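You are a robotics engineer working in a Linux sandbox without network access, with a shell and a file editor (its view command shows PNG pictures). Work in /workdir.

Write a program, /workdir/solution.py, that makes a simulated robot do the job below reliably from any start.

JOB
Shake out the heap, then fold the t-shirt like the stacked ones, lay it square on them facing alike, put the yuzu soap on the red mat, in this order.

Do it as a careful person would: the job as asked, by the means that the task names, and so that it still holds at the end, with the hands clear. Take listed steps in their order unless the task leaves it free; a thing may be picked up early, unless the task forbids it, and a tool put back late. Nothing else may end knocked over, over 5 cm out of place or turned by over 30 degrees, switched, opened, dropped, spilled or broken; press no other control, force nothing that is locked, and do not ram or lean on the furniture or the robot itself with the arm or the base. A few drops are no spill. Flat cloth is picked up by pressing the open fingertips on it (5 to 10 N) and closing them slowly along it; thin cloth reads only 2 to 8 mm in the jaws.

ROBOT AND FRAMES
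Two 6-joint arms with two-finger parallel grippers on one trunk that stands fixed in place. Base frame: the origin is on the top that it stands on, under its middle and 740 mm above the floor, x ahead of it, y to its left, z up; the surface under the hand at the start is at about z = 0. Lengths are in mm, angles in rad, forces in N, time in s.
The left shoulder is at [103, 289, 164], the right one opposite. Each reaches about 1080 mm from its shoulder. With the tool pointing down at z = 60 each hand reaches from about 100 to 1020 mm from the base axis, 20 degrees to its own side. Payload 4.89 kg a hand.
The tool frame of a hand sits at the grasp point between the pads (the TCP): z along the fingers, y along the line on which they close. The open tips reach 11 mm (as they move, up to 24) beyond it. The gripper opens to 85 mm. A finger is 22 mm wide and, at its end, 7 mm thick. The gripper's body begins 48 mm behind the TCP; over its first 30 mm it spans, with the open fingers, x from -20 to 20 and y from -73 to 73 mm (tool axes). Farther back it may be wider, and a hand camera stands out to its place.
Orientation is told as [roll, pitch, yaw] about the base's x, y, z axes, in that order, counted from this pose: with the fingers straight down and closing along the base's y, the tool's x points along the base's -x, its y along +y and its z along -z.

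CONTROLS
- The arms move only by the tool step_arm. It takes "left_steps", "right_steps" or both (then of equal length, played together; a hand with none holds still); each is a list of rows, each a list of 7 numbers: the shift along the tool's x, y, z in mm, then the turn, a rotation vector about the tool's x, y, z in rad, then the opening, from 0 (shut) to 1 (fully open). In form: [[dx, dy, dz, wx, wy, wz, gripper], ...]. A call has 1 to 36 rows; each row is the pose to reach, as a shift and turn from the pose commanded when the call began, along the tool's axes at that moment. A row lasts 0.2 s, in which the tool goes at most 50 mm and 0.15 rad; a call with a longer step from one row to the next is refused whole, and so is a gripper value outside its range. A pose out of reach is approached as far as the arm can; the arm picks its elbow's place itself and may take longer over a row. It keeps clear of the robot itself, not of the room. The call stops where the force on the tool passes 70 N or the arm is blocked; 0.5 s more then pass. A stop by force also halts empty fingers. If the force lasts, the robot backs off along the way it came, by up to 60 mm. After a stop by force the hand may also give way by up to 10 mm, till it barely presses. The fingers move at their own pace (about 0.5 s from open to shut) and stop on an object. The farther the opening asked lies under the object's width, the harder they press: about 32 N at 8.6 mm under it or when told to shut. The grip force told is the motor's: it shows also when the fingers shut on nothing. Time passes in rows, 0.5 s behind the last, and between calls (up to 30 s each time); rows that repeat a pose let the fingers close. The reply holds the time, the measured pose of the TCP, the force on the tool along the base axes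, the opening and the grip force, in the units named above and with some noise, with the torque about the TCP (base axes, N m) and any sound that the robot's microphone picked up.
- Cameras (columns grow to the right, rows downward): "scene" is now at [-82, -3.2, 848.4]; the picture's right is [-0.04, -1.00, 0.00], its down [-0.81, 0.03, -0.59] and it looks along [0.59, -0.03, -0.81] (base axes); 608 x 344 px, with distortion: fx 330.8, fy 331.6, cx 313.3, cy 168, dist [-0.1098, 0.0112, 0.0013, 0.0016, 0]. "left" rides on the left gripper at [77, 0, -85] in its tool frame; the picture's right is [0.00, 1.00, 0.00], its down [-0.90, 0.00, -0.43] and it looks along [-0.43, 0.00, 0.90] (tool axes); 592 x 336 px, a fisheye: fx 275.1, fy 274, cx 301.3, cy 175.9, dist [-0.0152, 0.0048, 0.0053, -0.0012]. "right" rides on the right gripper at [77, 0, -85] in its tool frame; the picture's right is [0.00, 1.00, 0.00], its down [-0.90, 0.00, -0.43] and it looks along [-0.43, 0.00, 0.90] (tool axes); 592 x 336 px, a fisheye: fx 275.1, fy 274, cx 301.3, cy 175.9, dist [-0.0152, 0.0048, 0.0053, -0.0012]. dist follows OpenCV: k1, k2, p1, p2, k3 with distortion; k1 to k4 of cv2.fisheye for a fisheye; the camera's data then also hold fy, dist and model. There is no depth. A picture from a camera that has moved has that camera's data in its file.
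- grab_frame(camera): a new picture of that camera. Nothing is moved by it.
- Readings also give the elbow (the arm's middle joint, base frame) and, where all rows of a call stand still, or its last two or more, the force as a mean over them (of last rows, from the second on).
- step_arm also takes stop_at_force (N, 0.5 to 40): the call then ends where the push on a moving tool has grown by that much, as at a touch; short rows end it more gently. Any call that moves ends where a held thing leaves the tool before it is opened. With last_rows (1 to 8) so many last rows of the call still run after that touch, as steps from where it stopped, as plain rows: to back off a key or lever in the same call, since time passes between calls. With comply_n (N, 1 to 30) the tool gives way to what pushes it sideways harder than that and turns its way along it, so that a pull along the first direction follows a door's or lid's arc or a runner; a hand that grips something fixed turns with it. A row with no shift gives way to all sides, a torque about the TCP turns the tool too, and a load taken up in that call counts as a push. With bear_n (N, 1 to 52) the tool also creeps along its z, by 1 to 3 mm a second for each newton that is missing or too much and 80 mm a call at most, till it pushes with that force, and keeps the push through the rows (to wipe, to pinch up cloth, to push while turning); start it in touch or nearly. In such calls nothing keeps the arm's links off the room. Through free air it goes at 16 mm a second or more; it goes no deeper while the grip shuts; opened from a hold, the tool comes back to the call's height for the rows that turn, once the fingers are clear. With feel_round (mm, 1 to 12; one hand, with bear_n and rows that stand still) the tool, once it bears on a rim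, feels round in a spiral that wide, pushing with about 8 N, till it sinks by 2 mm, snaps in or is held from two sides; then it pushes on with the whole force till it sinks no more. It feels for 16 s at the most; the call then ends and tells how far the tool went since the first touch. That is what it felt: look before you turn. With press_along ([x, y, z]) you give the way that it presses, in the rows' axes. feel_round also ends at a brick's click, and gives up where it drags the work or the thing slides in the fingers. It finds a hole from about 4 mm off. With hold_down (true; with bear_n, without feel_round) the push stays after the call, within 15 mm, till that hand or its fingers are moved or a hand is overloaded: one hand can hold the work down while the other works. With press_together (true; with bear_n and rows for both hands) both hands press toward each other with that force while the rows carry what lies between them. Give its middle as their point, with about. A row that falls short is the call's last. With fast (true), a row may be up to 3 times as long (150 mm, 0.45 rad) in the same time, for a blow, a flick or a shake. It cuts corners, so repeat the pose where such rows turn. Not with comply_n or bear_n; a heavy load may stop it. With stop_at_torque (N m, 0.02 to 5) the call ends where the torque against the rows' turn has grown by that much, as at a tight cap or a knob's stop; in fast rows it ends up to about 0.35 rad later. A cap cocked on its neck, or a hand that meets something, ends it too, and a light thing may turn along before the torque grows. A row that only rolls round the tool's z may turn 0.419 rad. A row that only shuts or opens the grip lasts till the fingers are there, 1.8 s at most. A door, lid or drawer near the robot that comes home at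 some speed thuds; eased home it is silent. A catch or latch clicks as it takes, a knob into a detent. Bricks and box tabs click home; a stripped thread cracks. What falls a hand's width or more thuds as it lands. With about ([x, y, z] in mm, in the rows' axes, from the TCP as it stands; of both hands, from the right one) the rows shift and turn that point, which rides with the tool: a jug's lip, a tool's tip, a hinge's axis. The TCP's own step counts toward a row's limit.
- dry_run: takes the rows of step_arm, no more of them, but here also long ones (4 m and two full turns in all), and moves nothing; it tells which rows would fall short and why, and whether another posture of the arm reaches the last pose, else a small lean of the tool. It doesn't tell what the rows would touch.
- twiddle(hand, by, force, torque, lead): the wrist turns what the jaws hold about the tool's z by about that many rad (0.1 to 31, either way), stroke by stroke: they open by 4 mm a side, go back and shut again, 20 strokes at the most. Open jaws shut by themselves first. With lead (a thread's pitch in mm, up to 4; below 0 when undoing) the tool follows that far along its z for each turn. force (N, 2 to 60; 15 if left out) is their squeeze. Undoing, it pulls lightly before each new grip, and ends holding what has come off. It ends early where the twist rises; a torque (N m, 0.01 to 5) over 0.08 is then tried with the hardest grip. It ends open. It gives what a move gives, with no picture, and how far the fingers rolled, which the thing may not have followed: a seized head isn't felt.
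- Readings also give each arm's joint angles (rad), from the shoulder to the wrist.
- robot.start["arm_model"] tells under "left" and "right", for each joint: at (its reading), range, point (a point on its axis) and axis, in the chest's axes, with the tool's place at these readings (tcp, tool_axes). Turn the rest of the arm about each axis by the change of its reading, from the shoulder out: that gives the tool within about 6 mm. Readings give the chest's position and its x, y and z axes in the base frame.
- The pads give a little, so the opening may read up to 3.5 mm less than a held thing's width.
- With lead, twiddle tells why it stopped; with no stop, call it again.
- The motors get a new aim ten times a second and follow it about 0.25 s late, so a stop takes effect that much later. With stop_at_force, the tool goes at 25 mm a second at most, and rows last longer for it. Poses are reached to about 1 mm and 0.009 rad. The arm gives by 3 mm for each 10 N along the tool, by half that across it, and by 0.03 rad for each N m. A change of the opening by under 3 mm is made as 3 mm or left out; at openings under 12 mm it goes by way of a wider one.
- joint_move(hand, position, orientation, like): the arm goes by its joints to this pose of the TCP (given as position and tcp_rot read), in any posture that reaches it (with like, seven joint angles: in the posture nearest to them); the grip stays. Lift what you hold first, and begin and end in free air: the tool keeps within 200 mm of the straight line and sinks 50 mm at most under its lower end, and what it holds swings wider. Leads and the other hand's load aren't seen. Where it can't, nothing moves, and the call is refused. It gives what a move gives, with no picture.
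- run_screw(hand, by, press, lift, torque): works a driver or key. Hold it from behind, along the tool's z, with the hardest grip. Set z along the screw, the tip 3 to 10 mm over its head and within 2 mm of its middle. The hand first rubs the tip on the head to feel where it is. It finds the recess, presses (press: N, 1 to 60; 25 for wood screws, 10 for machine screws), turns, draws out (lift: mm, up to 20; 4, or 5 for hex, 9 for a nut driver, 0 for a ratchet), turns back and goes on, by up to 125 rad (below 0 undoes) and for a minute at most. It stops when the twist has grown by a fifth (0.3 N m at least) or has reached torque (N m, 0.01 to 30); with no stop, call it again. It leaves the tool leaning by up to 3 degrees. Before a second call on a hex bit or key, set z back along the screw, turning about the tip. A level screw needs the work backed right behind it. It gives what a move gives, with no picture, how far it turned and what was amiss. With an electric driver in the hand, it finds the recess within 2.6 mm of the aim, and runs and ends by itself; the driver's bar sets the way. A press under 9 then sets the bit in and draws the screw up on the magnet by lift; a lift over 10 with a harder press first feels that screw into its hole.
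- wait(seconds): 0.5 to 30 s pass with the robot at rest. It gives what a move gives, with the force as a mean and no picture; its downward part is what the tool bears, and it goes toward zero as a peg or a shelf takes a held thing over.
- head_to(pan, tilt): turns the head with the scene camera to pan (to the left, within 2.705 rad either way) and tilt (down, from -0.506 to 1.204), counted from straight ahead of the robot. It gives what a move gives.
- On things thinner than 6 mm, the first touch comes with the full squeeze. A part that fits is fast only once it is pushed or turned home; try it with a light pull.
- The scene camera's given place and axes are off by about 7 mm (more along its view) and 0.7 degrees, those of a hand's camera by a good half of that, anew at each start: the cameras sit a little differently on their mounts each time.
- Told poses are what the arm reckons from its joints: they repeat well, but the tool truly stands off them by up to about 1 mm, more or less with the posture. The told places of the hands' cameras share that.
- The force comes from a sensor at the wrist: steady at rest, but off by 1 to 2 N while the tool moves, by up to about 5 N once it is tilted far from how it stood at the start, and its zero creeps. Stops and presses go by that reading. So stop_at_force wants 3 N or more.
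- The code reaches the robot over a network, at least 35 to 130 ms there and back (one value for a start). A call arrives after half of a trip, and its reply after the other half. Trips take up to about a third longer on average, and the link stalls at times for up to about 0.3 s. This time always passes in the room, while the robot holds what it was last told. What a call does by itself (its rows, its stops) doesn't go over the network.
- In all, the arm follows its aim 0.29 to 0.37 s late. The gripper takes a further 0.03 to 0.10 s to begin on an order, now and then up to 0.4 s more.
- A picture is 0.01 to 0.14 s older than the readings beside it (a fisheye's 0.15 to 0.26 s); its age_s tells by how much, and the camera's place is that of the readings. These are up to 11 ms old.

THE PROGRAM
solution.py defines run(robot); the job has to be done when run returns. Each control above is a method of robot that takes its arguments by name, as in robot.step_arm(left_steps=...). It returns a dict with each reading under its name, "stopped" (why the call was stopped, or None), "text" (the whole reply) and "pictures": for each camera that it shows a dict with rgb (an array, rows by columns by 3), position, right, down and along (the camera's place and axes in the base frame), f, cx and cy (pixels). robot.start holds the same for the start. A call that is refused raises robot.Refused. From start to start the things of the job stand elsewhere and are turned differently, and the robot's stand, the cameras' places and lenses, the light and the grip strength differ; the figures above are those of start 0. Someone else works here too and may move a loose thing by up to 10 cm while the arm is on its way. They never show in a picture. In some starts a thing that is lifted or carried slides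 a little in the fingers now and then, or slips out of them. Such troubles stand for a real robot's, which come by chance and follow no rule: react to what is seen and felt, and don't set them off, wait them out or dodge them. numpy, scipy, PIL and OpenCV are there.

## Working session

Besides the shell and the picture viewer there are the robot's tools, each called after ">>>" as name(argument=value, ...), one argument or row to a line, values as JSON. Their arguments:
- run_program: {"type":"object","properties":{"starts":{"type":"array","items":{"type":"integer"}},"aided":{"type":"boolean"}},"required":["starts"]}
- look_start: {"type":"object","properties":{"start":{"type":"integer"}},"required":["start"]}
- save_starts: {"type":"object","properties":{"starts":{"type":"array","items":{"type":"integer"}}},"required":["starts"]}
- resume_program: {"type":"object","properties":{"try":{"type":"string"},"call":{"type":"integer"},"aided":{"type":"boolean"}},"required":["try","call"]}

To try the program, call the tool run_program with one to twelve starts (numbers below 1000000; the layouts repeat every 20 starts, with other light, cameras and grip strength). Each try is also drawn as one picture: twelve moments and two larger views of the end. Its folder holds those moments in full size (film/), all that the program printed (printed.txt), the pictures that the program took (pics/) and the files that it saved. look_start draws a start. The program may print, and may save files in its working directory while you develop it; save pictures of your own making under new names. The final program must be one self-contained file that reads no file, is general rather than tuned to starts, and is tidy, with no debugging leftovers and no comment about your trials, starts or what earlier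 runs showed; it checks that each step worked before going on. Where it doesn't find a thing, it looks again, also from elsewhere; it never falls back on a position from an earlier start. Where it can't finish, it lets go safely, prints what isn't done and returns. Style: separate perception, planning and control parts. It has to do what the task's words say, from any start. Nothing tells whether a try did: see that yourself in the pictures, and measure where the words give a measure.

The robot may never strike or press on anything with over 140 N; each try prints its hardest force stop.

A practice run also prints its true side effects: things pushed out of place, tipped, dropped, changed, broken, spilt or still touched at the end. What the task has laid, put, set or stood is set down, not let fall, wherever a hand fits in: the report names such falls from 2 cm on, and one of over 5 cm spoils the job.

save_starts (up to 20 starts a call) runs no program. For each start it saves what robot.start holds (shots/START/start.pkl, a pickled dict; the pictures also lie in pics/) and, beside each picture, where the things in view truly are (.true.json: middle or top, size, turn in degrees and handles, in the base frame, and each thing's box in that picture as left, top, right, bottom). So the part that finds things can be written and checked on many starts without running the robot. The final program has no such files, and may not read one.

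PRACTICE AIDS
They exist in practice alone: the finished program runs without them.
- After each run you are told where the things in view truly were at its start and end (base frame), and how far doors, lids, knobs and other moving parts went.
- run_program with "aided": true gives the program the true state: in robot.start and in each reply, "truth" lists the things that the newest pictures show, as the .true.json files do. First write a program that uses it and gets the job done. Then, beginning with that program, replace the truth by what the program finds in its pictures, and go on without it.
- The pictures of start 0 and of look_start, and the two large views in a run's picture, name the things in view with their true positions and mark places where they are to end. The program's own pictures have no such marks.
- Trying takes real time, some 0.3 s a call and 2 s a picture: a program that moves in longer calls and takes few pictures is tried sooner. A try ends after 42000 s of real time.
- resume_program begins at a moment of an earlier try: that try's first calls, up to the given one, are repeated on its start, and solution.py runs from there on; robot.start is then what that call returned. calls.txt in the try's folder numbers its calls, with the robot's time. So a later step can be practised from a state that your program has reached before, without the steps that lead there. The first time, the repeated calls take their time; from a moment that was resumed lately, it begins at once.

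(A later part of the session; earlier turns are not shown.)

>>> run_program(
  starts=[0,1,2,3,4,5,6,7,8,9,10,11],
  aided=true,
)

```text
start 0: the program ran to its end; ended at 208 s after 149 calls; force stops 0; side effects: nightwear tee is still touched; picture: runs/005_start0/film.png
truly, at the start (base frame, mm): blue t-shirt middle [463.0, 106.0, 37.0], its own corners (two of the hem, then the upper outer ends) [[469.0, 179.0, 3.0], [484.0, 94.0, 20.0], [361.0, 94.0, 1.0], [541.0, 158.0, 1.0]], the middle of its top edge [412.0, 15.0, 3.0], 16% lying open; yuzu soap middle [684.0, 380.0, 12.0], turned -116.0 degrees; red mat top [531.0, -524.0, 6.0], turned -71.0 degrees
truly, at the end (base frame, mm): blue t-shirt middle [541.0, -327.0, 65.0], its own corners (two of the hem, then the upper outer ends) [[606.0, -235.0, 2.0], [582.0, -323.0, 42.0], [624.0, -383.0, 14.0], [557.0, -228.0, 6.0]], the middle of its top edge [591.0, -342.0, 65.0], 22% lying open; yuzu soap middle [142.0, -91.0, 12.0], turned -69.0 degrees; red mat top [531.0, -524.0, 6.0], turned -71.0 degrees; folded blue t-shirt middle [465.0, -356.0, 36.0], turned -70.0 degrees; folded blue t-shirt middle [478.0, -357.0, 15.0], turned -72.0 degrees; black guest tray middle [491.0, -408.0, 10.0], turned -71.0 degrees

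start 1: the program ran to its end; ended at 234 s after 159 calls; force stops 0; side effects: nightwear tee is still touched; picture: runs/005_start1/film.png
truly, at the start (base frame, mm): blue t-shirt middle [423.0, 113.0, 35.0], its own corners (two of the hem, then the upper outer ends) [[361.0, 92.0, 1.0], [415.0, 136.0, 1.0], [527.0, 96.0, 2.0], [444.0, 73.0, 1.0]], the middle of its top edge [437.0, 91.0, 77.0], 17% lying open; yuzu soap middle [659.0, 415.0, 12.0], turned -69.0 degrees; red mat top [458.0, -517.0, 6.0], turned -85.0 degrees; folded blue t-shirt middle [434.0, -338.0, 36.0], turned -83.0 degrees; folded blue t-shirt middle [448.0, -338.0, 15.0], turned -86.0 degrees; black guest tray middle [446.0, -394.0, 10.0], turned -85.0 degrees
truly, at the end (base frame, mm): blue t-shirt middle [518.0, -336.0, 65.0], its own corners (two of the hem, then the upper outer ends) [[580.0, -301.0, 9.0], [589.0, -327.0, 20.0], [544.0, -297.0, 47.0], [508.0, -253.0, 47.0]], the middle of its top edge [602.0, -330.0, 63.0], 19% lying open; yuzu soap middle [141.0, -90.0, 12.0], turned -69.0 degrees; red mat top [458.0, -517.0, 6.0], turned -85.0 degrees; folded blue t-shirt middle [434.0, -338.0, 36.0], turned -83.0 degrees; folded blue t-shirt middle [448.0, -338.0, 15.0], turned -86.0 degrees; black guest tray middle [446.0, -394.0, 10.0], turned -85.0 degrees

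start 2: the program ran to its end; ended at 190 s after 132 calls; force stops 0; side effects: none; picture: runs/005_start2/film.png
truly, at the start (base frame, mm): blue t-shirt middle [440.0, 164.0, 37.0], its own corners (two of the hem, then the upper outer ends) [[442.0, 237.0, 3.0], [462.0, 152.0, 20.0], [340.0, 145.0, 1.0], [516.0, 220.0, 1.0]], the middle of its top edge [395.0, 70.0, 3.0], 16% lying open; yuzu soap middle [656.0, 444.0, 12.0], turned -86.0 degrees; red mat top [416.0, -522.0, 6.0], turned -108.0 degrees; folded blue t-shirt middle [465.0, -348.0, 36.0], turned -107.0 degrees; folded blue t-shirt middle [472.0, -358.0, 15.0], turned -109.0 degrees
truly, at the end (base frame, mm): blue t-shirt middle [528.0, -369.0, 64.0], its own corners (two of the hem, then the upper outer ends) [[602.0, -362.0, 7.0], [553.0, -413.0, 53.0], [546.0, -444.0, 47.0], [604.0, -315.0, 27.0]], the middle of its top edge [590.0, -400.0, 63.0], 24% lying open; yuzu soap middle [138.0, -88.0, 12.0], turned -69.0 degrees; red mat top [416.0, -522.0, 6.0], turned -108.0 degrees; folded blue t-shirt middle [465.0, -348.0, 36.0], turned -107.0 degrees; folded blue t-shirt middle [472.0, -358.0, 15.0], turned -109.0 degrees; black guest tray middle [454.0, -405.0, 10.0], turned -108.0 degrees

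start 3: the program ran to its end; ended at 164 s after 91 calls; force stops 0; side effects: none; picture: runs/005_start3/film.png
truly, at the start (base frame, mm): blue t-shirt middle [429.0, 141.0, 35.0], its own corners (two of the hem, then the upper outer ends) [[370.0, 113.0, 1.0], [419.0, 162.0, 1.0], [535.0, 134.0, 2.0], [455.0, 102.0, 1.0]], the middle of its top edge [445.0, 120.0, 77.0], 17% lying open; yuzu soap middle [532.0, 392.0, 12.0], turned -115.0 degrees; red mat top [516.0, -540.0, 6.0], turned -86.0 degrees; folded blue t-shirt middle [496.0, -361.0, 36.0], turned -85.0 degrees; folded blue t-shirt middle [508.0, -366.0, 15.0], turned -87.0 degrees; black guest tray middle [507.0, -417.0, 10.0], turned -86.0 degrees
truly, at the end (base frame, mm): blue t-shirt middle [561.0, 185.0, 11.0], its own corners (two of the hem, then the upper outer ends) [[463.0, 356.0, 2.0], [549.0, 243.0, 2.0], [676.0, -77.0, 10.0], [607.0, 330.0, 40.0]], the middle of its top edge [518.0, 128.0, 2.0], 36% lying open; yuzu soap middle [542.0, 402.0, 12.0], turned -111.0 degrees; red mat top [555.0, -451.0, 6.0], turned -76.0 degrees; folded blue t-shirt middle [513.0, -297.0, 36.0], turned -84.0 degrees

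start 4: the program ran to its end; ended at 188 s after 132 calls; force stops 0; side effects: none; picture: runs/005_start4/film.png
truly, at the start (base frame, mm): blue t-shirt middle [479.0, 107.0, 37.0], its own corners (two of the hem, then the upper outer ends) [[490.0, 180.0, 3.0], [499.0, 93.0, 20.0], [377.0, 102.0, 1.0], [561.0, 154.0, 1.0]], the middle of its top edge [423.0, 20.0, 3.0], 16% lying open; yuzu soap middle [659.0, 296.0, 12.0], turned -72.0 degrees; red mat top [426.0, -498.0, 6.0], turned -112.0 degrees; folded blue t-shirt middle [486.0, -328.0, 36.0], turned -110.0 degrees; folded blue t-shirt middle [492.0, -342.0, 15.0], turned -113.0 degrees
truly, at the end (base frame, mm): blue t-shirt middle [555.0, -345.0, 64.0], its own corners (two of the hem, then the upper outer ends) [[684.0, -315.0, 27.0], [557.0, -308.0, 53.0], [538.0, -396.0, 48.0], [629.0, -292.0, 23.0]], the middle of its top edge [595.0, -397.0, 90.0], 22% lying open; yuzu soap middle [141.0, -91.0, 12.0], turned -69.0 degrees; red mat top [426.0, -498.0, 6.0], turned -112.0 degrees; folded blue t-shirt middle [486.0, -328.0, 36.0], turned -110.0 degrees; folded blue t-shirt middle [492.0, -342.0, 15.0], turned -113.0 degrees; black guest tray middle [471.0, -384.0, 10.0], turned -112.0 degrees

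start 5: the program ran to its end; ended at 193 s after 139 calls; force stops 0; side effects: none; picture: runs/005_start5/film.png
truly, at the start (base frame, mm): blue t-shirt middle [466.0, 144.0, 37.0], its own corners (two of the hem, then the upper outer ends) [[472.0, 217.0, 3.0], [487.0, 131.0, 20.0], [365.0, 131.0, 1.0], [544.0, 197.0, 1.0]], the middle of its top edge [416.0, 53.0, 3.0], 16% lying open; yuzu soap middle [606.0, 447.0, 12.0], turned -102.0 degrees; red mat top [507.0, -486.0, 6.0], turned -76.0 degrees; folded blue t-shirt middle [457.0, -312.0, 36.0], turned -75.0 degrees
truly, at the end (base frame, mm): blue t-shirt middle [538.0, -291.0, 61.0], its own corners (two of the hem, then the upper outer ends) [[574.0, -224.0, 7.0], [599.0, -316.0, 7.0], [544.0, -348.0, 48.0], [555.0, -191.0, 8.0]], the middle of its top edge [608.0, -272.0, 36.0], 23% lying open; yuzu soap middle [140.0, -90.0, 12.0], turned -69.0 degrees; red mat top [507.0, -486.0, 6.0], turned -76.0 degrees; folded blue t-shirt middle [457.0, -312.0, 36.0], turned -75.0 degrees; folded blue t-shirt middle [471.0, -311.0, 15.0], turned -78.0 degrees; black guest tray middle [478.0, -366.0, 10.0], turned -76.0 degrees

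start 6: the program ran to its end; ended at 243 s after 166 calls; force stops 0; side effects: none; picture: runs/005_start6/film.png
truly, at the start (base frame, mm): blue t-shirt middle [450.0, 167.0, 35.0], its own corners (two of the hem, then the upper outer ends) [[509.0, 195.0, 1.0], [461.0, 146.0, 1.0], [345.0, 174.0, 2.0], [424.0, 206.0, 1.0]], the middle of its top edge [434.0, 188.0, 77.0], 17% lying open; yuzu soap middle [560.0, 326.0, 12.0], turned -123.0 degrees; red mat top [504.0, -557.0, 6.0], turned -96.0 degrees; folded blue t-shirt middle [517.0, -377.0, 36.0], turned -95.0 degrees; folded blue t-shirt middle [526.0, -392.0, 15.0], turned -98.0 degrees
truly, at the end (base frame, mm): blue t-shirt middle [592.0, -298.0, 48.0], its own corners (two of the hem, then the upper outer ends) [[483.0, -261.0, 28.0], [533.0, -140.0, 22.0], [585.0, -240.0, 11.0], [476.0, -433.0, 48.0]], the middle of its top edge [641.0, -374.0, 66.0], 27% lying open; yuzu soap middle [141.0, -91.0, 12.0], turned -69.0 degrees; red mat top [504.0, -557.0, 6.0], turned -96.0 degrees; folded blue t-shirt middle [517.0, -377.0, 36.0], turned -95.0 degrees; folded blue t-shirt middle [526.0, -392.0, 15.0], turned -98.0 degrees; black guest tray middle [518.0, -435.0, 10.0], turned -96.0 degrees

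start 7: the program ran to its end; ended at 201 s after 139 calls; force stops 0; side effects: nightwear tee is still touched; picture: runs/005_start7/film.png
truly, at the start (base frame, mm): blue t-shirt middle [450.0, 121.0, 35.0], its own corners (two of the hem, then the upper outer ends) [[512.0, 140.0, 1.0], [457.0, 98.0, 1.0], [346.0, 143.0, 2.0], [430.0, 163.0, 1.0]], the middle of its top edge [437.0, 144.0, 77.0], 17% lying open; yuzu soap middle [569.0, 341.0, 12.0], turned -132.0 degrees; red mat top [441.0, -550.0, 6.0], turned -81.0 degrees; folded blue t-shirt middle [406.0, -374.0, 36.0], turned -80.0 degrees; folded blue t-shirt middle [420.0, -373.0, 15.0], turned -82.0 degrees; black guest tray middle [422.0, -429.0, 10.0], turned -81.0 degrees
truly, at the end (base frame, mm): blue t-shirt middle [500.0, -361.0, 61.0], its own corners (two of the hem, then the upper outer ends) [[558.0, -286.0, 10.0], [538.0, -315.0, 6.0], [535.0, -412.0, 25.0], [513.0, -274.0, 31.0]], the middle of its top edge [573.0, -366.0, 84.0], 21% lying open; yuzu soap middle [141.0, -91.0, 12.0], turned -69.0 degrees; red mat top [441.0, -550.0, 6.0], turned -81.0 degrees; folded blue t-shirt middle [406.0, -374.0, 36.0], turned -80.0 degrees; folded blue t-shirt middle [420.0, -373.0, 15.0], turned -82.0 degrees; black guest tray middle [422.0, -429.0, 10.0], turned -81.0 degrees

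start 8: the program ran to its end; ended at 184 s after 132 calls; force stops 0; side effects: none; picture: runs/005_start8/film.png
truly, at the start (base frame, mm): blue t-shirt middle [399.0, 155.0, 37.0], its own corners (two of the hem, then the upper outer ends) [[397.0, 82.0, 3.0], [377.0, 166.0, 20.0], [499.0, 174.0, 1.0], [324.0, 98.0, 1.0]], the middle of its top edge [444.0, 249.0, 3.0], 17% lying open; yuzu soap middle [619.0, 490.0, 12.0], turned -106.0 degrees; red mat top [544.0, -523.0, 6.0], turned -65.0 degrees; folded blue t-shirt middle [460.0, -364.0, 36.0], turned -63.0 degrees; folded blue t-shirt middle [473.0, -365.0, 15.0], turned -66.0 degrees
truly, at the end (base frame, mm): blue t-shirt middle [423.0, 115.0, 16.0], its own corners (two of the hem, then the upper outer ends) [[300.0, -24.0, 12.0], [275.0, 95.0, 14.0], [374.0, 225.0, 1.0], [509.0, 152.0, 37.0]], the middle of its top edge [367.0, 163.0, 46.0], 35% lying open; yuzu soap middle [634.0, 517.0, 12.0], turned -108.0 degrees; red mat top [544.0, -523.0, 6.0], turned -65.0 degrees; folded blue t-shirt middle [460.0, -364.0, 36.0], turned -63.0 degrees; folded blue t-shirt middle [473.0, -365.0, 15.0], turned -66.0 degrees; black guest tray middle [491.0, -412.0, 10.0], turned -65.0 degrees

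start 9: the program ran to its end; ended at 196 s after 139 calls; force stops 0; side effects: none; picture: runs/005_start9/film.png
truly, at the start (base frame, mm): blue t-shirt middle [439.0, 120.0, 37.0], its own corners (two of the hem, then the upper outer ends) [[432.0, 47.0, 3.0], [418.0, 133.0, 20.0], [540.0, 131.0, 1.0], [360.0, 69.0, 1.0]], the middle of its top edge [491.0, 211.0, 3.0], 17% lying open; yuzu soap middle [579.0, 464.0, 12.0], turned -81.0 degrees; red mat top [427.0, -553.0, 6.0], turned -105.0 degrees
truly, at the end (base frame, mm): blue t-shirt middle [541.0, -390.0, 65.0], its own corners (two of the hem, then the upper outer ends) [[612.0, -297.0, 10.0], [568.0, -426.0, 48.0], [543.0, -471.0, 54.0], [659.0, -314.0, 2.0]], the middle of its top edge [604.0, -404.0, 65.0], 23% lying open; yuzu soap middle [139.0, -88.0, 12.0], turned -69.0 degrees; red mat top [427.0, -553.0, 6.0], turned -105.0 degrees; folded blue t-shirt middle [466.0, -377.0, 36.0], turned -103.0 degrees; folded blue t-shirt middle [473.0, -393.0, 15.0], turned -106.0 degrees; black guest tray middle [458.0, -434.0, 10.0], turned -105.0 degrees

start 10: the program ran to its end; ended at 185 s after 132 calls; force stops 0; side effects: none; picture: runs/005_start10/film.png
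truly, at the start (base frame, mm): blue t-shirt middle [468.0, 129.0, 37.0], its own corners (two of the hem, then the upper outer ends) [[476.0, 202.0, 3.0], [490.0, 116.0, 20.0], [367.0, 118.0, 1.0], [548.0, 180.0, 1.0]], the middle of its top edge [417.0, 39.0, 3.0], 16% lying open; yuzu soap middle [609.0, 393.0, 12.0], turned -85.0 degrees; red mat top [492.0, -516.0, 6.0], turned -97.0 degrees; folded blue t-shirt middle [507.0, -336.0, 36.0], turned -96.0 degrees; folded blue t-shirt middle [516.0, -348.0, 15.0], turned -98.0 degrees; black guest tray middle [507.0, -394.0, 10.0], turned -97.0 degrees
truly, at the end (base frame, mm): blue t-shirt middle [572.0, -350.0, 65.0], its own corners (two of the hem, then the upper outer ends) [[666.0, -305.0, 7.0], [672.0, -444.0, 14.0], [572.0, -397.0, 47.0], [659.0, -278.0, 8.0]], the middle of its top edge [632.0, -343.0, 72.0], 24% lying open; yuzu soap middle [140.0, -90.0, 12.0], turned -69.0 degrees; red mat top [492.0, -516.0, 6.0], turned -97.0 degrees; folded blue t-shirt middle [507.0, -336.0, 36.0], turned -96.0 degrees; folded blue t-shirt middle [516.0, -348.0, 15.0], turned -98.0 degrees; black guest tray middle [507.0, -394.0, 10.0], turned -97.0 degrees

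start 11: the program ran to its end; ended at 168 s after 101 calls; force stops 0; side effects: none; picture: runs/005_start11/film.png
truly, at the start (base frame, mm): blue t-shirt middle [384.0, 138.0, 35.0], its own corners (two of the hem, then the upper outer ends) [[326.0, 109.0, 1.0], [373.0, 160.0, 1.0], [490.0, 136.0, 2.0], [411.0, 101.0, 1.0]], the middle of its top edge [401.0, 118.0, 77.0], 17% lying open; yuzu soap middle [511.0, 541.0, 12.0], turned -98.0 degrees; red mat top [477.0, -473.0, 6.0], turned -89.0 degrees; folded blue t-shirt middle [467.0, -293.0, 36.0], turned -88.0 degrees; folded blue t-shirt middle [477.0, -303.0, 15.0], turned -91.0 degrees; black guest tray middle [475.0, -350.0, 10.0], turned -89.0 degrees
truly, at the end (base frame, mm): blue t-shirt middle [477.0, 118.0, 10.0], its own corners (two of the hem, then the upper outer ends) [[274.0, -55.0, 4.0], [240.0, 130.0, 35.0], [614.0, 207.0, 20.0], [592.0, 50.0, 1.0]], the middle of its top edge [707.0, 159.0, 7.0], 59% lying open; yuzu soap middle [141.0, -92.0, 12.0], turned -69.0 degrees; red mat top [477.0, -473.0, 6.0], turned -89.0 degrees; folded blue t-shirt middle [467.0, -293.0, 36.0], turned -88.0 degrees; folded blue t-shirt middle [477.0, -303.0, 15.0], turned -91.0 degrees
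```

```bash
cd /workdir/runs; ls 005_start0 | head -100 | tr '\n' ' '; for i in 0 1 2 3 4 5 6 7 8 9 10 11; do echo "== $i"; grep -v '^  t=' 005_start$i/log.txt | cut -c1-170 | grep -v "^{"; grep '^  t=' 005_start$i/log.txt | tail -1 | cut -c1-30; done
```

```text
calls.txt d001_soap_left.pkl d002_stack_right.pkl d003_soaplow_left.pkl d004_soapset_left.pkl d005_heap_scene.pkl d006_aheap_left.pkl d007_atrail0_scene.pkl d008_atrail0_right.pkl d009_atip0_right.pkl d010_atrail1_scene.pkl d011_atrail1_left.pkl d012_atip1_left.pkl d013_adiag_hang_scene.pkl d014_adiag_laid_scene.pkl d015_adiag_survey_left.pkl d016_adiag_survey_right.pkl d017_adiag_survey_scene.pkl d018_c0hem_hover_left.pkl d019_c0hem_hover_right.pkl d020_c0hem_held_left.pkl d021_c0hem_held_right.pkl d022_c0hem_hang_scene.pkl d023_c0hem_laid_scene.pkl d024_c0hem_survey_left.pkl d025_c0hem_survey_right.pkl d026_c0hem_survey_scene.pkl d027_c1sleeves_hover_left.pkl d028_c1sleeves_hover_right.pkl d029_c1sleeves_held_left.pkl d030_c1sleeves_held_right.pkl d031_c1sleeves_hang_scene.pkl d032_c1sleeves_laid_scene.pkl d033_c1sleeves_survey_left.pkl d034_c1sleeves_survey_right.pkl d035_c1sleeves_survey_scene.pkl d036_c2hem_hover_left.pkl d037_c2hem_hover_right.pkl d038_c2hem_held_left.pkl d039_c2hem_held_right.pkl d040_c2hem_hang_scene.pkl d041_c2hem_laid_scene.pkl d042_c2hem_survey_left.pkl d043_c2hem_survey_right.pkl d044_c2hem_survey_scene.pkl d045_side0_hover_left.pkl d046_side0_hover_right.pkl d047_side0_held_left.pkl d048_side0_held_right.pkl d049_side0_over_scene.pkl d050_side0_survey_left.pkl d051_side0_survey_right.pkl d052_side0_survey_scene.pkl d053_side1_hover_left.pkl d054_side1_hover_right.pkl d055_side1_held_left.pkl d056_side1_held_right.pkl d057_side1_over_scene.pkl d058_side1_survey_left.pkl d059_side1_survey_right.pkl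 d060_side1_survey_scene.pkl d061_half_hover_left.pkl d062_half_hover_right.pkl d063_half_held_left.pkl d064_half_held_right.pkl d065_half_over_scene.pkl d066_half_survey_left.pkl d067_half_survey_right.pkl d068_half_survey_scene.pkl d069_packet_hover_right.pkl d070_packet_held_right.pkl d071_packet_up_scene.pkl d072_packet_over_scene.pkl d073_packet_down_scene.pkl d074_final_right.pkl d075_final_scene.pkl film film.png log.txt pics printed.txt solution.py == 0
idx 0
heap open 0.16 [[469.0, 179.0, 3.0], [484.0, 94.0, 20.0], [361.0, 94.0, 1.0], [541.0, 158.0, 1.0]] [412.0, 15.0, 3.0]
atrail0 open 0.26 [[458.0, 53.0, 3.0], [514.0, 231.0, 20.0], [428.0, 409.0, 119.0], [463.0, 135.0, 1.0]] [409.0, 232.0, 30.0]
gap 369.58958318653947
atrail1 open 0.32 [[423.0, -158.0, 169.0], [329.0, -2.0, 25.0], [371.0, 172.0, 1.0], [469.0, 88.0, 32.0]] [448.0, 218.0, 31.0]
gap 405.1811199945032
adiag taut 516.5011229416641
adiag_survey open 0.7 [[651.0, -127.0, 5.0], [357.0, 14.0, 9.0], [428.0, 399.0, 6.0], [492.0, 197.0, 1.0]] [656.0, 388.0, 16.0]
exposed [np.True_, np.True_, np.True_, np.False_, np.True_]
cycle 0 hem 326.06287737183453 211.8962010041709 False
c0hem taut 320.60062382971125
c0hem_survey open 0.88 [[308.0, -101.0, 2.0], [238.0, 216.0, 11.0], [551.0, 336.0, 1.0], [679.0, -38.0, 1.0]] [717.0, 178.0, 2.0]
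exposed [np.True_, np.True_, np.True_, np.True_, np.True_]
cycle 1 sleeves 324.63672004257313 395.2973564293088 False
c1sleeves taut 450.40001110124325
c1sleeves_survey open 0.73 [[320.0, -84.0, 6.0], [265.0, 244.0, 11.0], [583.0, 357.0, 10.0], [659.0, -90.0, 1.0]] [540.0, 136.0, 2.0]
exposed [np.True_, np.True_, np.True_, np.True_, np.False_]
cycle 2 hem 332.5793138485916 453.4148211075593 False
c2hem taut 324.70130889788544
c2hem_survey open 0.91 [[329.0, -111.0, 3.0], [229.0, 214.0, 9.0], [571.0, 317.0, 1.0], [650.0, -33.0, 1.0]] [717.0, 182.0, 2.0]
exposed [np.True_, np.True_, np.False_, np.True_, np.True_]
side0_survey open 0.77 [[324.0, -106.0, 2.0], [263.0, 103.0, 15.0], [591.0, 257.0, 12.0], [649.0, -33.0, 1.0]] [715.0, 183.0, 2.0]
side1_survey open 0.61 [[290.0, -19.0, 28.0], [265.0, 101.0, 15.0], [592.0, 257.0, 12.0], [623.0, 63.0, 9.0]] [715.0, 182.0, 2.0]
half_survey open 0.37 [[294.0, -19.0, 29.0], [267.0, 95.0, 11.0], [380.0, 269.0, 2.0], [490.0, 16.0, 29.0]] [304.0, 56.0, 7.0]
  t=208.3 real=4188 l:[400. 45
== 1
idx 1
heap open 0.17 [[361.0, 92.0, 1.0], [415.0, 136.0, 1.0], [527.0, 96.0, 2.0], [444.0, 73.0, 1.0]] [437.0, 91.0, 77.0]
atrail0 open 0.28 [[370.0, 407.0, 2.0], [454.0, 452.0, 10.0], [476.0, 133.0, 1.0], [396.0, 179.0, 1.0]] [491.0, 77.0, 10.0]
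gap 379.2256979689008
atrail1 open 0.31 [[381.0, 55.0, 2.0], [452.0, 171.0, 2.0], [546.0, 33.0, 10.0], [433.0, -134.0, 2.0]] [461.0, -161.0, 129.0]
gap 383.8614463579275
adiag taut 504.70509210825287
adiag_survey open 0.6 [[430.0, 302.0, 7.0], [577.0, 375.0, 2.0], [464.0, 107.0, 1.0], [438.0, -36.0, 10.0]] [651.0, -68.0, 2.0]
exposed [np.True_, np.True_, np.True_, np.True_, np.True_]
b0trail0 open 0.34 [[419.0, 338.0, 2.0], [414.0, 399.0, 55.0], [428.0, 171.0, 1.0], [429.0, 9.0, 1.0]] [523.0, 121.0, 2.0]
gap 439.32542607957487
b0trail1 open 0.34 [[368.0, 47.0, 1.0], [391.0, 271.0, 2.0], [485.0, 82.0, 6.0], [463.0, -128.0, 70.0]] [476.0, -127.0, 26.0]
SHORT HANG 1.3
b0drop1 open 0.29 [[368.0, 47.0, 2.0], [392.0, 272.0, 2.0], [485.0, 85.0, 7.0], [436.0, 28.0, 71.0]] [471.0, -13.0, 45.0]
b0trail2 open 0.42 [[433.0, 292.0, 4.0], [417.0, 421.0, 110.0], [503.0, 152.0, 1.0], [342.0, -33.0, 1.0]] [506.0, 62.0, 2.0]
gap 475.88617336501807
b0trail3 open 0.3 [[331.0, 101.0, 7.0], [369.0, 122.0, 2.0], [475.0, 61.0, 1.0], [411.0, -212.0, 115.0]] [468.0, -118.0, 24.0]
gap 359.57587516406045
b0diag taut 401.505292617669
b0diag_survey open 0.59 [[311.0, 176.0, 8.0], [487.0, 382.0, 13.0], [534.0, 333.0, 1.0], [582.0, -105.0, 2.0]] [576.0, 58.0, 2.0]
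exposed [np.True_, np.True_, np.False_, np.True_, np.False_]
cycle 1 hem 270.9464891819047 440.62228722569176 False
c1hem taut 328.00483228147726
c1hem_survey open 0.86 [[299.0, -108.0, 3.0], [233.0, 216.0, 10.0], [610.0, 304.0, 30.0], [634.0, -22.0, 1.0]] [716.0, 151.0, 2.0]
exposed [np.True_, np.True_, np.True_, np.False_, np.True_]
side0_survey open 0.74 [[299.0, -107.0, 2.0], [256.0, 124.0, 17.0], [618.0, 234.0, 32.0], [634.0, -22.0, 1.0]] [715.0, 151.0, 2.0]
side1_survey open 0.65 [[285.0, -22.0, 26.0], [256.0, 121.0, 17.0], [618.0, 235.0, 32.0], [625.0, 7.0, 1.0]] [715.0, 148.0, 2.0]
half_survey open 0.37 [[285.0, -11.0, 21.0], [258.0, 120.0, 15.0], [401.0, 180.0, 9.0], [512.0, -51.0, 28.0]] [289.0, 60.0, 14.0]
  t=234.0 real=4713 l:[400. 45
== 2
idx 2
heap open 0.16 [[442.0, 237.0, 3.0], [462.0, 152.0, 20.0], [340.0, 145.0, 1.0], [516.0, 220.0, 1.0]] [395.0, 70.0, 3.0]
atrail0 open 0.25 [[413.0, 50.0, 2.0], [482.0, 181.0, 30.0], [417.0, 413.0, 116.0], [458.0, 111.0, 1.0]] [362.0, 198.0, 15.0]
gap 361.0832729440676
atrail1 open 0.28 [[427.0, -158.0, 168.0], [417.0, -78.0, 3.0], [425.0, 249.0, 7.0], [425.0, 8.0, 1.0]] [438.0, 122.0, 4.0]
gap 419.9077160519916
adiag taut 561.000044563278
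adiag_survey open 0.72 [[642.0, -143.0, 12.0], [502.0, 73.0, 2.0], [651.0, 410.0, 10.0], [305.0, 26.0, 10.0]] [409.0, 284.0, 2.0]
exposed [np.True_, np.False_, np.True_, np.True_, np.True_]
cycle 0 sleeves 257.4024086911387 516.8868348100965 False
c0sleeves taut 504.9007229149112
c0sleeves_survey open 0.76 [[308.0, -114.0, 5.0], [259.0, 214.0, 2.0], [591.0, 366.0, 25.0], [680.0, -122.0, 13.0]] [550.0, 103.0, 6.0]
exposed [np.True_, np.True_, np.True_, np.True_, np.False_]
cycle 1 hem 331.6398649137344 496.0493927019768 False
c1hem taut 333.7036709417504
c1hem_survey open 0.92 [[330.0, -124.0, 7.0], [238.0, 201.0, 3.0], [569.0, 322.0, 1.0], [669.0, -35.0, 1.0]] [731.0, 176.0, 2.0]
exposed [np.True_, np.True_, np.False_, np.True_, np.True_]
side0_survey open 0.76 [[329.0, -121.0, 7.0], [270.0, 114.0, 18.0], [587.0, 253.0, 1.0], [669.0, -35.0, 1.0]] [729.0, 177.0, 2.0]
side1_survey open 0.61 [[299.0, -30.0, 16.0], [270.0, 112.0, 19.0], [587.0, 253.0, 1.0], [643.0, 55.0, 10.0]] [729.0, 178.0, 2.0]
half_survey open 0.37 [[299.0, -27.0, 14.0], [271.0, 112.0, 19.0], [381.0, 247.0, 9.0], [530.0, -52.0, 5.0]] [316.0, 93.0, 6.0]
  t=190.2 real=3479 l:[400. 45
== 3
idx 3
heap open 0.2 [[370.0, 83.0, 1.0], [379.0, 153.0, 1.0], [523.0, 153.0, 1.0], [449.0, 106.0, 1.0]] [430.0, 92.0, 64.0]
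atrail0 open 0.27 [[446.0, 296.0, 30.0], [359.0, 397.0, 3.0], [381.0, 78.0, 15.0], [439.0, 80.0, 12.0]] [493.0, 151.0, 2.0]
gap 344.66525789525116
atrail1 open 0.24 [[389.0, 162.0, 2.0], [451.0, 89.0, 34.0], [428.0, -164.0, 178.0], [355.0, 159.0, 11.0]] [393.0, -92.0, 2.0]
gap 383.6187821262145
adiag taut 490.7026085115098
adiag_survey open 0.55 [[596.0, 432.0, 12.0], [400.0, 168.0, 2.0], [657.0, -102.0, 11.0], [412.0, 358.0, 3.0]] [451.0, 81.0, 2.0]
exposed [np.True_, np.True_, np.True_, np.True_, np.True_]
cycle 0 hem 328.80389292099323 521.1765535785354 True
c0hem taut 624.3002963318213
c0hem_survey open 0.28 [[324.0, -142.0, 4.0], [566.0, -244.0, 39.0], [237.0, -232.0, 15.0], [437.0, -226.0, 48.0]] [505.0, -265.0, 9.0]
exposed [np.True_, np.False_, np.True_, np.True_, np.False_]
cycle 1 hem 262.6175927084855 200.08997975910736 False
c1hem taut 273.23312390704024
c1hem_survey open 0.41 [[696.0, 178.0, 19.0], [646.0, -97.0, 38.0], [315.0, -76.0, 2.0], [680.0, 18.0, 30.0]] [573.0, -93.0, 2.0]
exposed [np.False_, np.True_, np.True_, np.True_, np.True_]
cycle 2 sleeves 279.5084971874737 376.90980353394895 False
c2sleeves taut 415.00406022110195
c2sleeves_survey open 0.36 [[463.0, 356.0, 2.0], [549.0, 243.0, 2.0], [676.0, -77.0, 10.0], [607.0, 330.0, 40.0]] [518.0, 128.0, 2.0]
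exposed [np.True_, np.False_, np.True_, np.False_, np.True_]
  t=163.8 real=3846 l:[400. 34
== 4
idx 4
heap open 0.16 [[490.0, 180.0, 3.0], [499.0, 93.0, 20.0], [377.0, 102.0, 1.0], [561.0, 154.0, 1.0]] [423.0, 20.0, 3.0]
atrail0 open 0.24 [[430.0, 61.0, 2.0], [472.0, 172.0, 33.0], [426.0, 416.0, 116.0], [462.0, 120.0, 1.0]] [374.0, 196.0, 29.0]
gap 358.8447296533697
atrail1 open 0.32 [[401.0, -168.0, 127.0], [448.0, -89.0, 2.0], [456.0, 260.0, 7.0], [390.0, 94.0, 41.0]] [362.0, 172.0, 4.0]
gap 431.3478990327877
adiag taut 542.0008948332096
adiag_survey open 0.72 [[586.0, -103.0, 23.0], [507.0, 67.0, 2.0], [651.0, 410.0, 12.0], [299.0, 38.0, 11.0]] [397.0, 306.0, 7.0]
exposed [np.True_, np.False_, np.True_, np.True_, np.True_]
cycle 0 sleeves 187.4593289223025 512.1406056933974 False
c0sleeves taut 509.202170066075
c0sleeves_survey open 0.77 [[364.0, -92.0, 13.0], [257.0, 209.0, 4.0], [583.0, 374.0, 25.0], [687.0, -121.0, 15.0]] [566.0, 111.0, 15.0]
exposed [np.True_, np.True_, np.True_, np.True_, np.False_]
cycle 1 hem 319.4526568992658 505.80727555067847 False
c1hem taut 324.0015432062014
c1hem_survey open 0.81 [[330.0, -105.0, 18.0], [250.0, 211.0, 3.0], [567.0, 290.0, 1.0], [616.0, -60.0, 1.0]] [687.0, 96.0, 3.0]
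exposed [np.True_, np.True_, np.True_, np.False_, np.True_]
side0_survey open 0.66 [[329.0, -102.0, 18.0], [280.0, 154.0, 31.0], [597.0, 145.0, 24.0], [616.0, -60.0, 1.0]] [687.0, 97.0, 3.0]
side1_survey open 0.62 [[319.0, -93.0, 20.0], [281.0, 153.0, 31.0], [600.0, 141.0, 24.0], [614.0, -35.0, 1.0]] [691.0, 91.0, 3.0]
half_survey open 0.36 [[319.0, -92.0, 20.0], [288.0, 149.0, 30.0], [402.0, 108.0, 5.0], [520.0, -6.0, 18.0]] [306.0, 51.0, 14.0]
  t=187.5 real=3507 l:[400. 45
== 5
idx 5
heap open 0.16 [[472.0, 217.0, 3.0], [487.0, 131.0, 20.0], [365.0, 131.0, 1.0], [544.0, 197.0, 1.0]] [416.0, 53.0, 3.0]
atrail0 open 0.25 [[442.0, 53.0, 2.0], [491.0, 194.0, 21.0], [420.0, 407.0, 117.0], [458.0, 127.0, 1.0]] [402.0, 200.0, 41.0]
gap 369.41093649214014
MISSED
atrail1 open 0.26 [[422.0, 40.0, 7.0], [459.0, 208.0, 11.0], [419.0, 409.0, 121.0], [466.0, 123.0, 1.0]] [401.0, 200.0, 46.0]
gap 378.9892874475478
atrail2 open 0.34 [[421.0, -158.0, 167.0], [516.0, 28.0, 2.0], [494.0, 326.0, 13.0], [352.0, 46.0, 1.0]] [396.0, 177.0, 3.0]
gap 495.56139881956096
adiag taut 596.5000838222909
adiag_survey open 0.68 [[637.0, -150.0, 6.0], [446.0, 111.0, 2.0], [663.0, 435.0, 9.0], [322.0, 40.0, 7.0]] [424.0, 304.0, 2.0]
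exposed [np.True_, np.False_, np.True_, np.True_, np.True_]
cycle 0 sleeves 323.4223245232153 521.8294740621691 False
c0sleeves taut 503.20178855008055
c0sleeves_survey open 0.78 [[314.0, -132.0, 2.0], [254.0, 204.0, 2.0], [578.0, 372.0, 20.0], [685.0, -118.0, 14.0]] [556.0, 105.0, 6.0]
exposed [np.True_, np.True_, np.True_, np.True_, np.False_]
cycle 1 hem 341.3151036798694 501.54660800368293 False
c1hem taut 342.11487836690173
c1hem_survey open 0.94 [[324.0, -118.0, 4.0], [242.0, 222.0, 2.0], [573.0, 328.0, 1.0], [661.0, -37.0, 1.0]] [736.0, 183.0, 2.0]
exposed [np.True_, np.True_, np.True_, np.False_, np.True_]
side0_survey open 0.78 [[319.0, -114.0, 4.0], [275.0, 114.0, 17.0], [601.0, 246.0, 17.0], [659.0, -38.0, 1.0]] [736.0, 183.0, 2.0]
side1_survey open 0.61 [[295.0, -8.0, 17.0], [276.0, 110.0, 17.0], [601.0, 245.0, 17.0], [625.0, 67.0, 11.0]] [735.0, 180.0, 2.0]
half_survey open 0.34 [[297.0, -9.0, 16.0], [280.0, 112.0, 15.0], [407.0, 209.0, 27.0], [475.0, 30.0, 23.0]] [302.0, 54.0, 7.0]
  t=193.1 real=3786 l:[400. 45
== 6
idx 6
heap open 0.17 [[509.0, 195.0, 1.0], [461.0, 146.0, 1.0], [345.0, 174.0, 2.0], [424.0, 206.0, 1.0]] [434.0, 188.0, 77.0]
atrail0 open 0.28 [[432.0, 30.0, 2.0], [468.0, 186.0, 6.0], [397.0, 407.0, 117.0], [516.0, 104.0, 1.0]] [423.0, 319.0, 5.0]
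gap 404.70567082757816
atrail1 open 0.26 [[385.0, -213.0, 122.0], [382.0, 29.0, 1.0], [423.0, 191.0, 1.0], [496.0, -87.0, 1.0]] [473.0, 59.0, 1.0]
gap 372.671557809286
adiag taut 507.30072935094427
adiag_survey open 0.54 [[577.0, -160.0, 2.0], [421.0, 113.0, 28.0], [644.0, 387.0, 11.0], [431.0, -42.0, 1.0]] [474.0, 227.0, 2.0]
exposed [np.True_, np.True_, np.True_, np.True_, np.True_]
cycle 0 hem 314.42805218364344 478.9676398254897 False
c0hem taut 322.60268132797654
c0hem_survey open 0.54 [[283.0, -111.0, 2.0], [226.0, 208.0, 11.0], [585.0, 369.0, 7.0], [307.0, 200.0, 8.0]] [319.0, 304.0, 2.0]
exposed [np.True_, np.True_, np.True_, np.False_, np.True_]
cycle 1 sleeves 324.05246488801777 325.33828548143543 False
c1sleeves taut 295.3049440832306
c1sleeves_survey open 0.35 [[365.0, -29.0, 2.0], [630.0, 56.0, 28.0], [604.0, 285.0, 7.0], [656.0, -9.0, 21.0]] [716.0, 64.0, 2.0]
exposed [np.True_, np.False_, np.True_, np.True_, np.True_]
cycle 2 hem 278.29840100151495 298.563226134767 False
c2hem taut 347.8033496100922
c2hem_survey open 0.27 [[354.0, -107.0, 13.0], [451.0, 200.0, 2.0], [407.0, 258.0, 4.0], [349.0, 200.0, 39.0]] [297.0, 242.0, 5.0]
exposed [np.True_, np.True_, np.True_, np.False_, np.False_]
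cycle 3 hem 321.95962479789296 82.02438661763951 True
c3hem taut 319.20195801404475
c3hem_survey open 0.84 [[279.0, -119.0, 4.0], [232.0, 193.0, 22.0], [589.0, 337.0, 3.0], [643.0, 5.0, 22.0]] [694.0, 124.0, 2.0]
side0_survey open 0.67 [[278.0, -119.0, 5.0], [239.0, 99.0, 29.0], [624.0, 116.0, 28.0], [643.0, 4.0, 22.0]] [693.0, 125.0, 2.0]
side1_survey open 0.53 [[270.0, -76.0, 13.0], [239.0, 97.0, 29.0], [624.0, 115.0, 14.0], [622.0, 100.0, 25.0]] [693.0, 124.0, 2.0]
half_survey open 0.45 [[285.0, -113.0, 12.0], [238.0, 93.0, 19.0], [356.0, 95.0, 5.0], [532.0, 138.0, 9.0]] [411.0, 202.0, 25.0]
  t=243.0 real=5092 l:[399. 45
== 7
idx 7
heap open 0.17 [[512.0, 140.0, 1.0], [457.0, 98.0, 1.0], [346.0, 143.0, 2.0], [430.0, 163.0, 1.0]] [437.0, 144.0, 77.0]
atrail0 open 0.28 [[445.0, 63.0, 2.0], [436.0, 189.0, 23.0], [393.0, 403.0, 106.0], [454.0, 156.0, 1.0]] [373.0, 225.0, 39.0]
gap 372.92666839473947
atrail1 open 0.22 [[366.0, -207.0, 97.0], [366.0, 26.0, 2.0], [516.0, 140.0, 10.0], [468.0, -103.0, 1.0]] [455.0, 25.0, 2.0]
gap 333.26942554035764
atrail2 open 0.34 [[502.0, -15.0, 2.0], [420.0, 95.0, 40.0], [423.0, 421.0, 121.0], [445.0, 79.0, 15.0]] [378.0, 221.0, 31.0]
gap 433.03059938069043
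adiag taut 568.9003603444105
adiag_survey open 0.65 [[633.0, -148.0, 3.0], [456.0, 107.0, 10.0], [657.0, 423.0, 7.0], [346.0, 17.0, 4.0]] [431.0, 282.0, 3.0]
exposed [np.True_, np.False_, np.True_, np.True_, np.True_]
cycle 0 sleeves 310.40940707394805 511.4264365478187 False
c0sleeves taut 507.3021486254518
c0sleeves_survey open 0.75 [[327.0, -119.0, 3.0], [265.0, 216.0, 12.0], [583.0, 376.0, 23.0], [690.0, -104.0, 16.0]] [553.0, 117.0, 9.0]
exposed [np.True_, np.True_, np.True_, np.True_, np.False_]
cycle 1 hem 340.6890077475351 491.78145552674107 False
c1hem taut 341.81173180568277
c1hem_survey open 0.89 [[337.0, -120.0, 1.0], [262.0, 215.0, 1.0], [555.0, 330.0, 1.0], [639.0, -42.0, 1.0]] [710.0, 179.0, 4.0]
exposed [np.True_, np.True_, np.True_, np.False_, np.True_]
side0_survey open 0.72 [[337.0, -120.0, 1.0], [305.0, 156.0, 23.0], [591.0, 223.0, 9.0], [639.0, -42.0, 1.0]] [710.0, 179.0, 4.0]
side1_survey open 0.58 [[342.0, -35.0, 30.0], [306.0, 156.0, 23.0], [590.0, 222.0, 9.0], [610.0, 48.0, 17.0]] [710.0, 179.0, 3.0]
half_survey open 0.32 [[350.0, -42.0, 32.0], [292.0, 163.0, 30.0], [400.0, 184.0, 12.0], [480.0, 1.0, 29.0]] [322.0, 54.0, 11.0]
  t=200.8 real=3878 l:[400. 45
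== 8
idx 8
heap open 0.17 [[397.0, 81.0, 2.0], [376.0, 164.0, 19.0], [499.0, 174.0, 1.0], [323.0, 98.0, 1.0]] [440.0, 250.0, 4.0]
atrail0 open 0.26 [[411.0, 26.0, 2.0], [368.0, 168.0, 25.0], [442.0, 420.0, 105.0], [351.0, 104.0, 1.0]] [436.0, 258.0, 2.0]
gap 393.55098780208897
atrail1 open 0.36 [[425.0, -180.0, 167.0], [422.0, -100.0, 1.0], [476.0, 246.0, 11.0], [290.0, 62.0, 1.0]] [493.0, 120.0, 5.0]
gap 426.51847556700284
adiag taut 539.8009818442349
adiag_survey open 0.74 [[630.0, -156.0, 10.0], [497.0, 68.0, 2.0], [655.0, 415.0, 18.0], [304.0, 29.0, 9.0]] [409.0, 289.0, 2.0]
exposed [np.True_, np.False_, np.True_, np.True_, np.True_]
cycle 0 sleeves 260.5091169229975 521.7250233600072 False
c0sleeves taut 516.9003288836253
c0sleeves_survey open 0.78 [[313.0, -105.0, 2.0], [259.0, 212.0, 2.0], [596.0, 374.0, 29.0], [689.0, -123.0, 9.0]] [564.0, 111.0, 6.0]
exposed [np.True_, np.True_, np.True_, np.True_, np.False_]
cycle 1 hem 321.56647835245514 505.62634425037623 False
c1hem taut 323.6011433848774
c1hem_survey open 0.91 [[330.0, -127.0, 7.0], [235.0, 204.0, 9.0], [571.0, 318.0, 1.0], [681.0, -33.0, 1.0]] [729.0, 181.0, 2.0]
exposed [np.True_, np.True_, np.False_, np.True_, np.False_]
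side0_survey open 0.77 [[328.0, -126.0, 7.0], [270.0, 98.0, 14.0], [588.0, 256.0, 1.0], [681.0, -33.0, 1.0]] [728.0, 182.0, 2.0]
side1_survey open 0.61 [[296.0, -26.0, 12.0], [272.0, 94.0, 14.0], [587.0, 255.0, 1.0], [661.0, 63.0, 20.0]] [728.0, 180.0, 2.0]
half_survey open 0.35 [[300.0, -24.0, 12.0], [275.0, 95.0, 14.0], [374.0, 225.0, 1.0], [508.0, 151.0, 36.0]] [367.0, 164.0, 46.0]
  t=183.6 real=2942 l:[399. 45
== 9
idx 9
heap open 0.17 [[432.0, 47.0, 3.0], [418.0, 133.0, 20.0], [540.0, 131.0, 1.0], [360.0, 69.0, 1.0]] [491.0, 211.0, 3.0]
atrail0 open 0.26 [[415.0, 62.0, 2.0], [352.0, 190.0, 19.0], [443.0, 421.0, 116.0], [360.0, 83.0, 1.0]] [450.0, 243.0, 2.0]
gap 382.9021937779934
atrail1 open 0.22 [[508.0, -10.0, 9.0], [431.0, 84.0, 3.0], [353.0, 88.0, 5.0], [434.0, -191.0, 129.0]] [435.0, 38.0, 36.0]
gap 334.4047397989448
atrail2 open 0.36 [[482.0, 188.0, 2.0], [429.0, 420.0, 36.0], [372.0, 256.0, 19.0], [460.0, 4.0, 1.0]] [364.0, 213.0, 4.0]
gap 421.58574454077547
adiag taut 496.20276097579307
adiag_survey open 0.59 [[450.0, 175.0, 2.0], [606.0, 418.0, 11.0], [406.0, 344.0, 7.0], [643.0, -107.0, 4.0]] [433.0, 79.0, 2.0]
exposed [np.False_, np.True_, np.True_, np.True_, np.True_]
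cycle 0 sleeves 288.76461001999536 509.48012718849003 False
c0sleeves taut 503.80064509684775
c0sleeves_survey open 0.74 [[351.0, -88.0, 5.0], [268.0, 224.0, 9.0], [582.0, 384.0, 15.0], [677.0, -105.0, 14.0]] [549.0, 131.0, 8.0]
exposed [np.True_, np.True_, np.False_, np.True_, np.False_]
cycle 1 hem 322.8513589873829 498.1425498790482 False
c1hem taut 308.5021069620109
c1hem_survey open 0.92 [[294.0, -124.0, 2.0], [203.0, 205.0, 8.0], [538.0, 295.0, 4.0], [637.0, -48.0, 1.0]] [704.0, 158.0, 2.0]
exposed [np.True_, np.True_, np.False_, np.True_, np.True_]
side0_survey open 0.79 [[294.0, -124.0, 2.0], [232.0, 99.0, 17.0], [550.0, 232.0, 12.0], [636.0, -48.0, 1.0]] [702.0, 158.0, 2.0]
side1_survey open 0.63 [[274.0, -31.0, 19.0], [235.0, 97.0, 17.0], [550.0, 232.0, 12.0], [614.0, 33.0, 18.0]] [702.0, 155.0, 2.0]
half_survey open 0.36 [[279.0, -31.0, 19.0], [240.0, 97.0, 17.0], [379.0, 245.0, 6.0], [462.0, -15.0, 22.0]] [272.0, 43.0, 9.0]
  t=195.7 real=4087 l:[401. 45
== 10
idx 10
heap open 0.16 [[476.0, 202.0, 3.0], [490.0, 116.0, 20.0], [367.0, 118.0, 1.0], [548.0, 180.0, 1.0]] [417.0, 39.0, 3.0]
atrail0 open 0.24 [[427.0, 68.0, 2.0], [488.0, 195.0, 30.0], [408.0, 410.0, 121.0], [469.0, 135.0, 1.0]] [379.0, 206.0, 20.0]
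gap 354.7927986867828
atrail1 open 0.3 [[430.0, -158.0, 167.0], [469.0, -49.0, 2.0], [361.0, 219.0, 1.0], [433.0, 5.0, 1.0]] [430.0, 126.0, 5.0]
gap 402.21665803395064
adiag taut 549.9001545735371
adiag_survey open 0.66 [[644.0, -136.0, 6.0], [506.0, 89.0, 2.0], [628.0, 414.0, 19.0], [313.0, 59.0, 10.0]] [441.0, 314.0, 2.0]
exposed [np.True_, np.False_, np.True_, np.True_, np.True_]
cycle 0 sleeves 263.9488586828896 474.60509900337144 False
c0sleeves taut 492.9027591726384
c0sleeves_survey open 0.72 [[317.0, -83.0, 2.0], [310.0, 239.0, 4.0], [609.0, 385.0, 6.0], [680.0, -110.0, 14.0]] [557.0, 119.0, 6.0]
exposed [np.True_, np.True_, np.True_, np.True_, np.False_]
cycle 1 hem 322.07607796916557 500.0659956445749 False
c1hem taut 317.50510232120683
c1hem_survey open 0.86 [[326.0, -106.0, 3.0], [239.0, 212.0, 3.0], [565.0, 315.0, 1.0], [632.0, -43.0, 2.0]] [695.0, 196.0, 2.0]
exposed [np.True_, np.True_, np.False_, np.True_, np.True_]
side0_survey open 0.77 [[321.0, -104.0, 2.0], [250.0, 156.0, 5.0], [576.0, 280.0, 1.0], [631.0, -45.0, 1.0]] [695.0, 197.0, 2.0]
side1_survey open 0.64 [[323.0, -44.0, 47.0], [250.0, 156.0, 5.0], [576.0, 280.0, 1.0], [574.0, 62.0, 28.0]] [696.0, 196.0, 2.0]
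half_survey open 0.36 [[330.0, -46.0, 41.0], [250.0, 156.0, 5.0], [419.0, 266.0, 34.0], [507.0, 34.0, 12.0]] [304.0, 56.0, 14.0]
  t=184.4 real=3493 l:[400. 45
== 11
idx 11
heap open 0.17 [[326.0, 109.0, 1.0], [373.0, 160.0, 1.0], [490.0, 136.0, 2.0], [411.0, 101.0, 1.0]] [401.0, 118.0, 77.0]
atrail0 open 0.28 [[423.0, 385.0, 2.0], [469.0, 413.0, 2.0], [474.0, 160.0, 6.0], [369.0, 125.0, 1.0]] [422.0, 14.0, 14.0]
gap 401.9533555028494
atrail1 open 0.33 [[351.0, 162.0, 6.0], [375.0, 167.0, 4.0], [496.0, -34.0, 14.0], [323.0, -110.0, 1.0]] [438.0, -159.0, 168.0]
gap 384.5630637489773
adiag taut 517.1008218906637
adiag_survey open 0.48 [[516.0, 325.0, 2.0], [613.0, 364.0, 19.0], [532.0, 67.0, 1.0], [443.0, 32.0, 5.0]] [658.0, -113.0, 4.0]
exposed [np.True_, np.True_, np.False_, np.True_, np.True_]
b0trail0 open 0.33 [[387.0, 242.0, 17.0], [396.0, 380.0, 60.0], [473.0, 44.0, 26.0], [534.0, 17.0, 1.0]] [424.0, -70.0, 2.0]
gap 501.4178297587751
b0trail1 open 0.32 [[355.0, 98.0, 5.0], [395.0, 192.0, 13.0], [497.0, 2.0, 17.0], [380.0, -133.0, 1.0]] [444.0, -165.0, 162.0]
gap 405.76950353618247
b0diag taut 528.2003502460028
b0diag_survey open 0.59 [[418.0, 278.0, 2.0], [600.0, 364.0, 8.0], [514.0, 80.0, 2.0], [424.0, -38.0, 5.0]] [664.0, -111.0, 1.0]
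exposed [np.True_, np.False_, np.False_, np.True_, np.True_]
cycle 1 hem 201.2958022413781 148.4048516727132 False
c1hem taut 205.30031660959511
c1hem_survey open 0.55 [[288.0, -54.0, 8.0], [230.0, 143.0, 35.0], [608.0, 193.0, 9.0], [570.0, 25.0, 1.0]] [692.0, 186.0, 5.0]
exposed [np.True_, np.True_, np.False_, np.True_, np.True_]
cycle 2 hem 205.36065835500236 172.2440129583609 False
c2hem taut 204.91532397553874
c2hem_survey open 0.59 [[274.0, -55.0, 4.0], [240.0, 130.0, 35.0], [614.0, 207.0, 20.0], [592.0, 50.0, 1.0]] [707.0, 159.0, 7.0]
exposed [np.True_, np.True_, np.False_, np.False_, np.True_]
  t=168.0 real=3094 l:[399. 34
```

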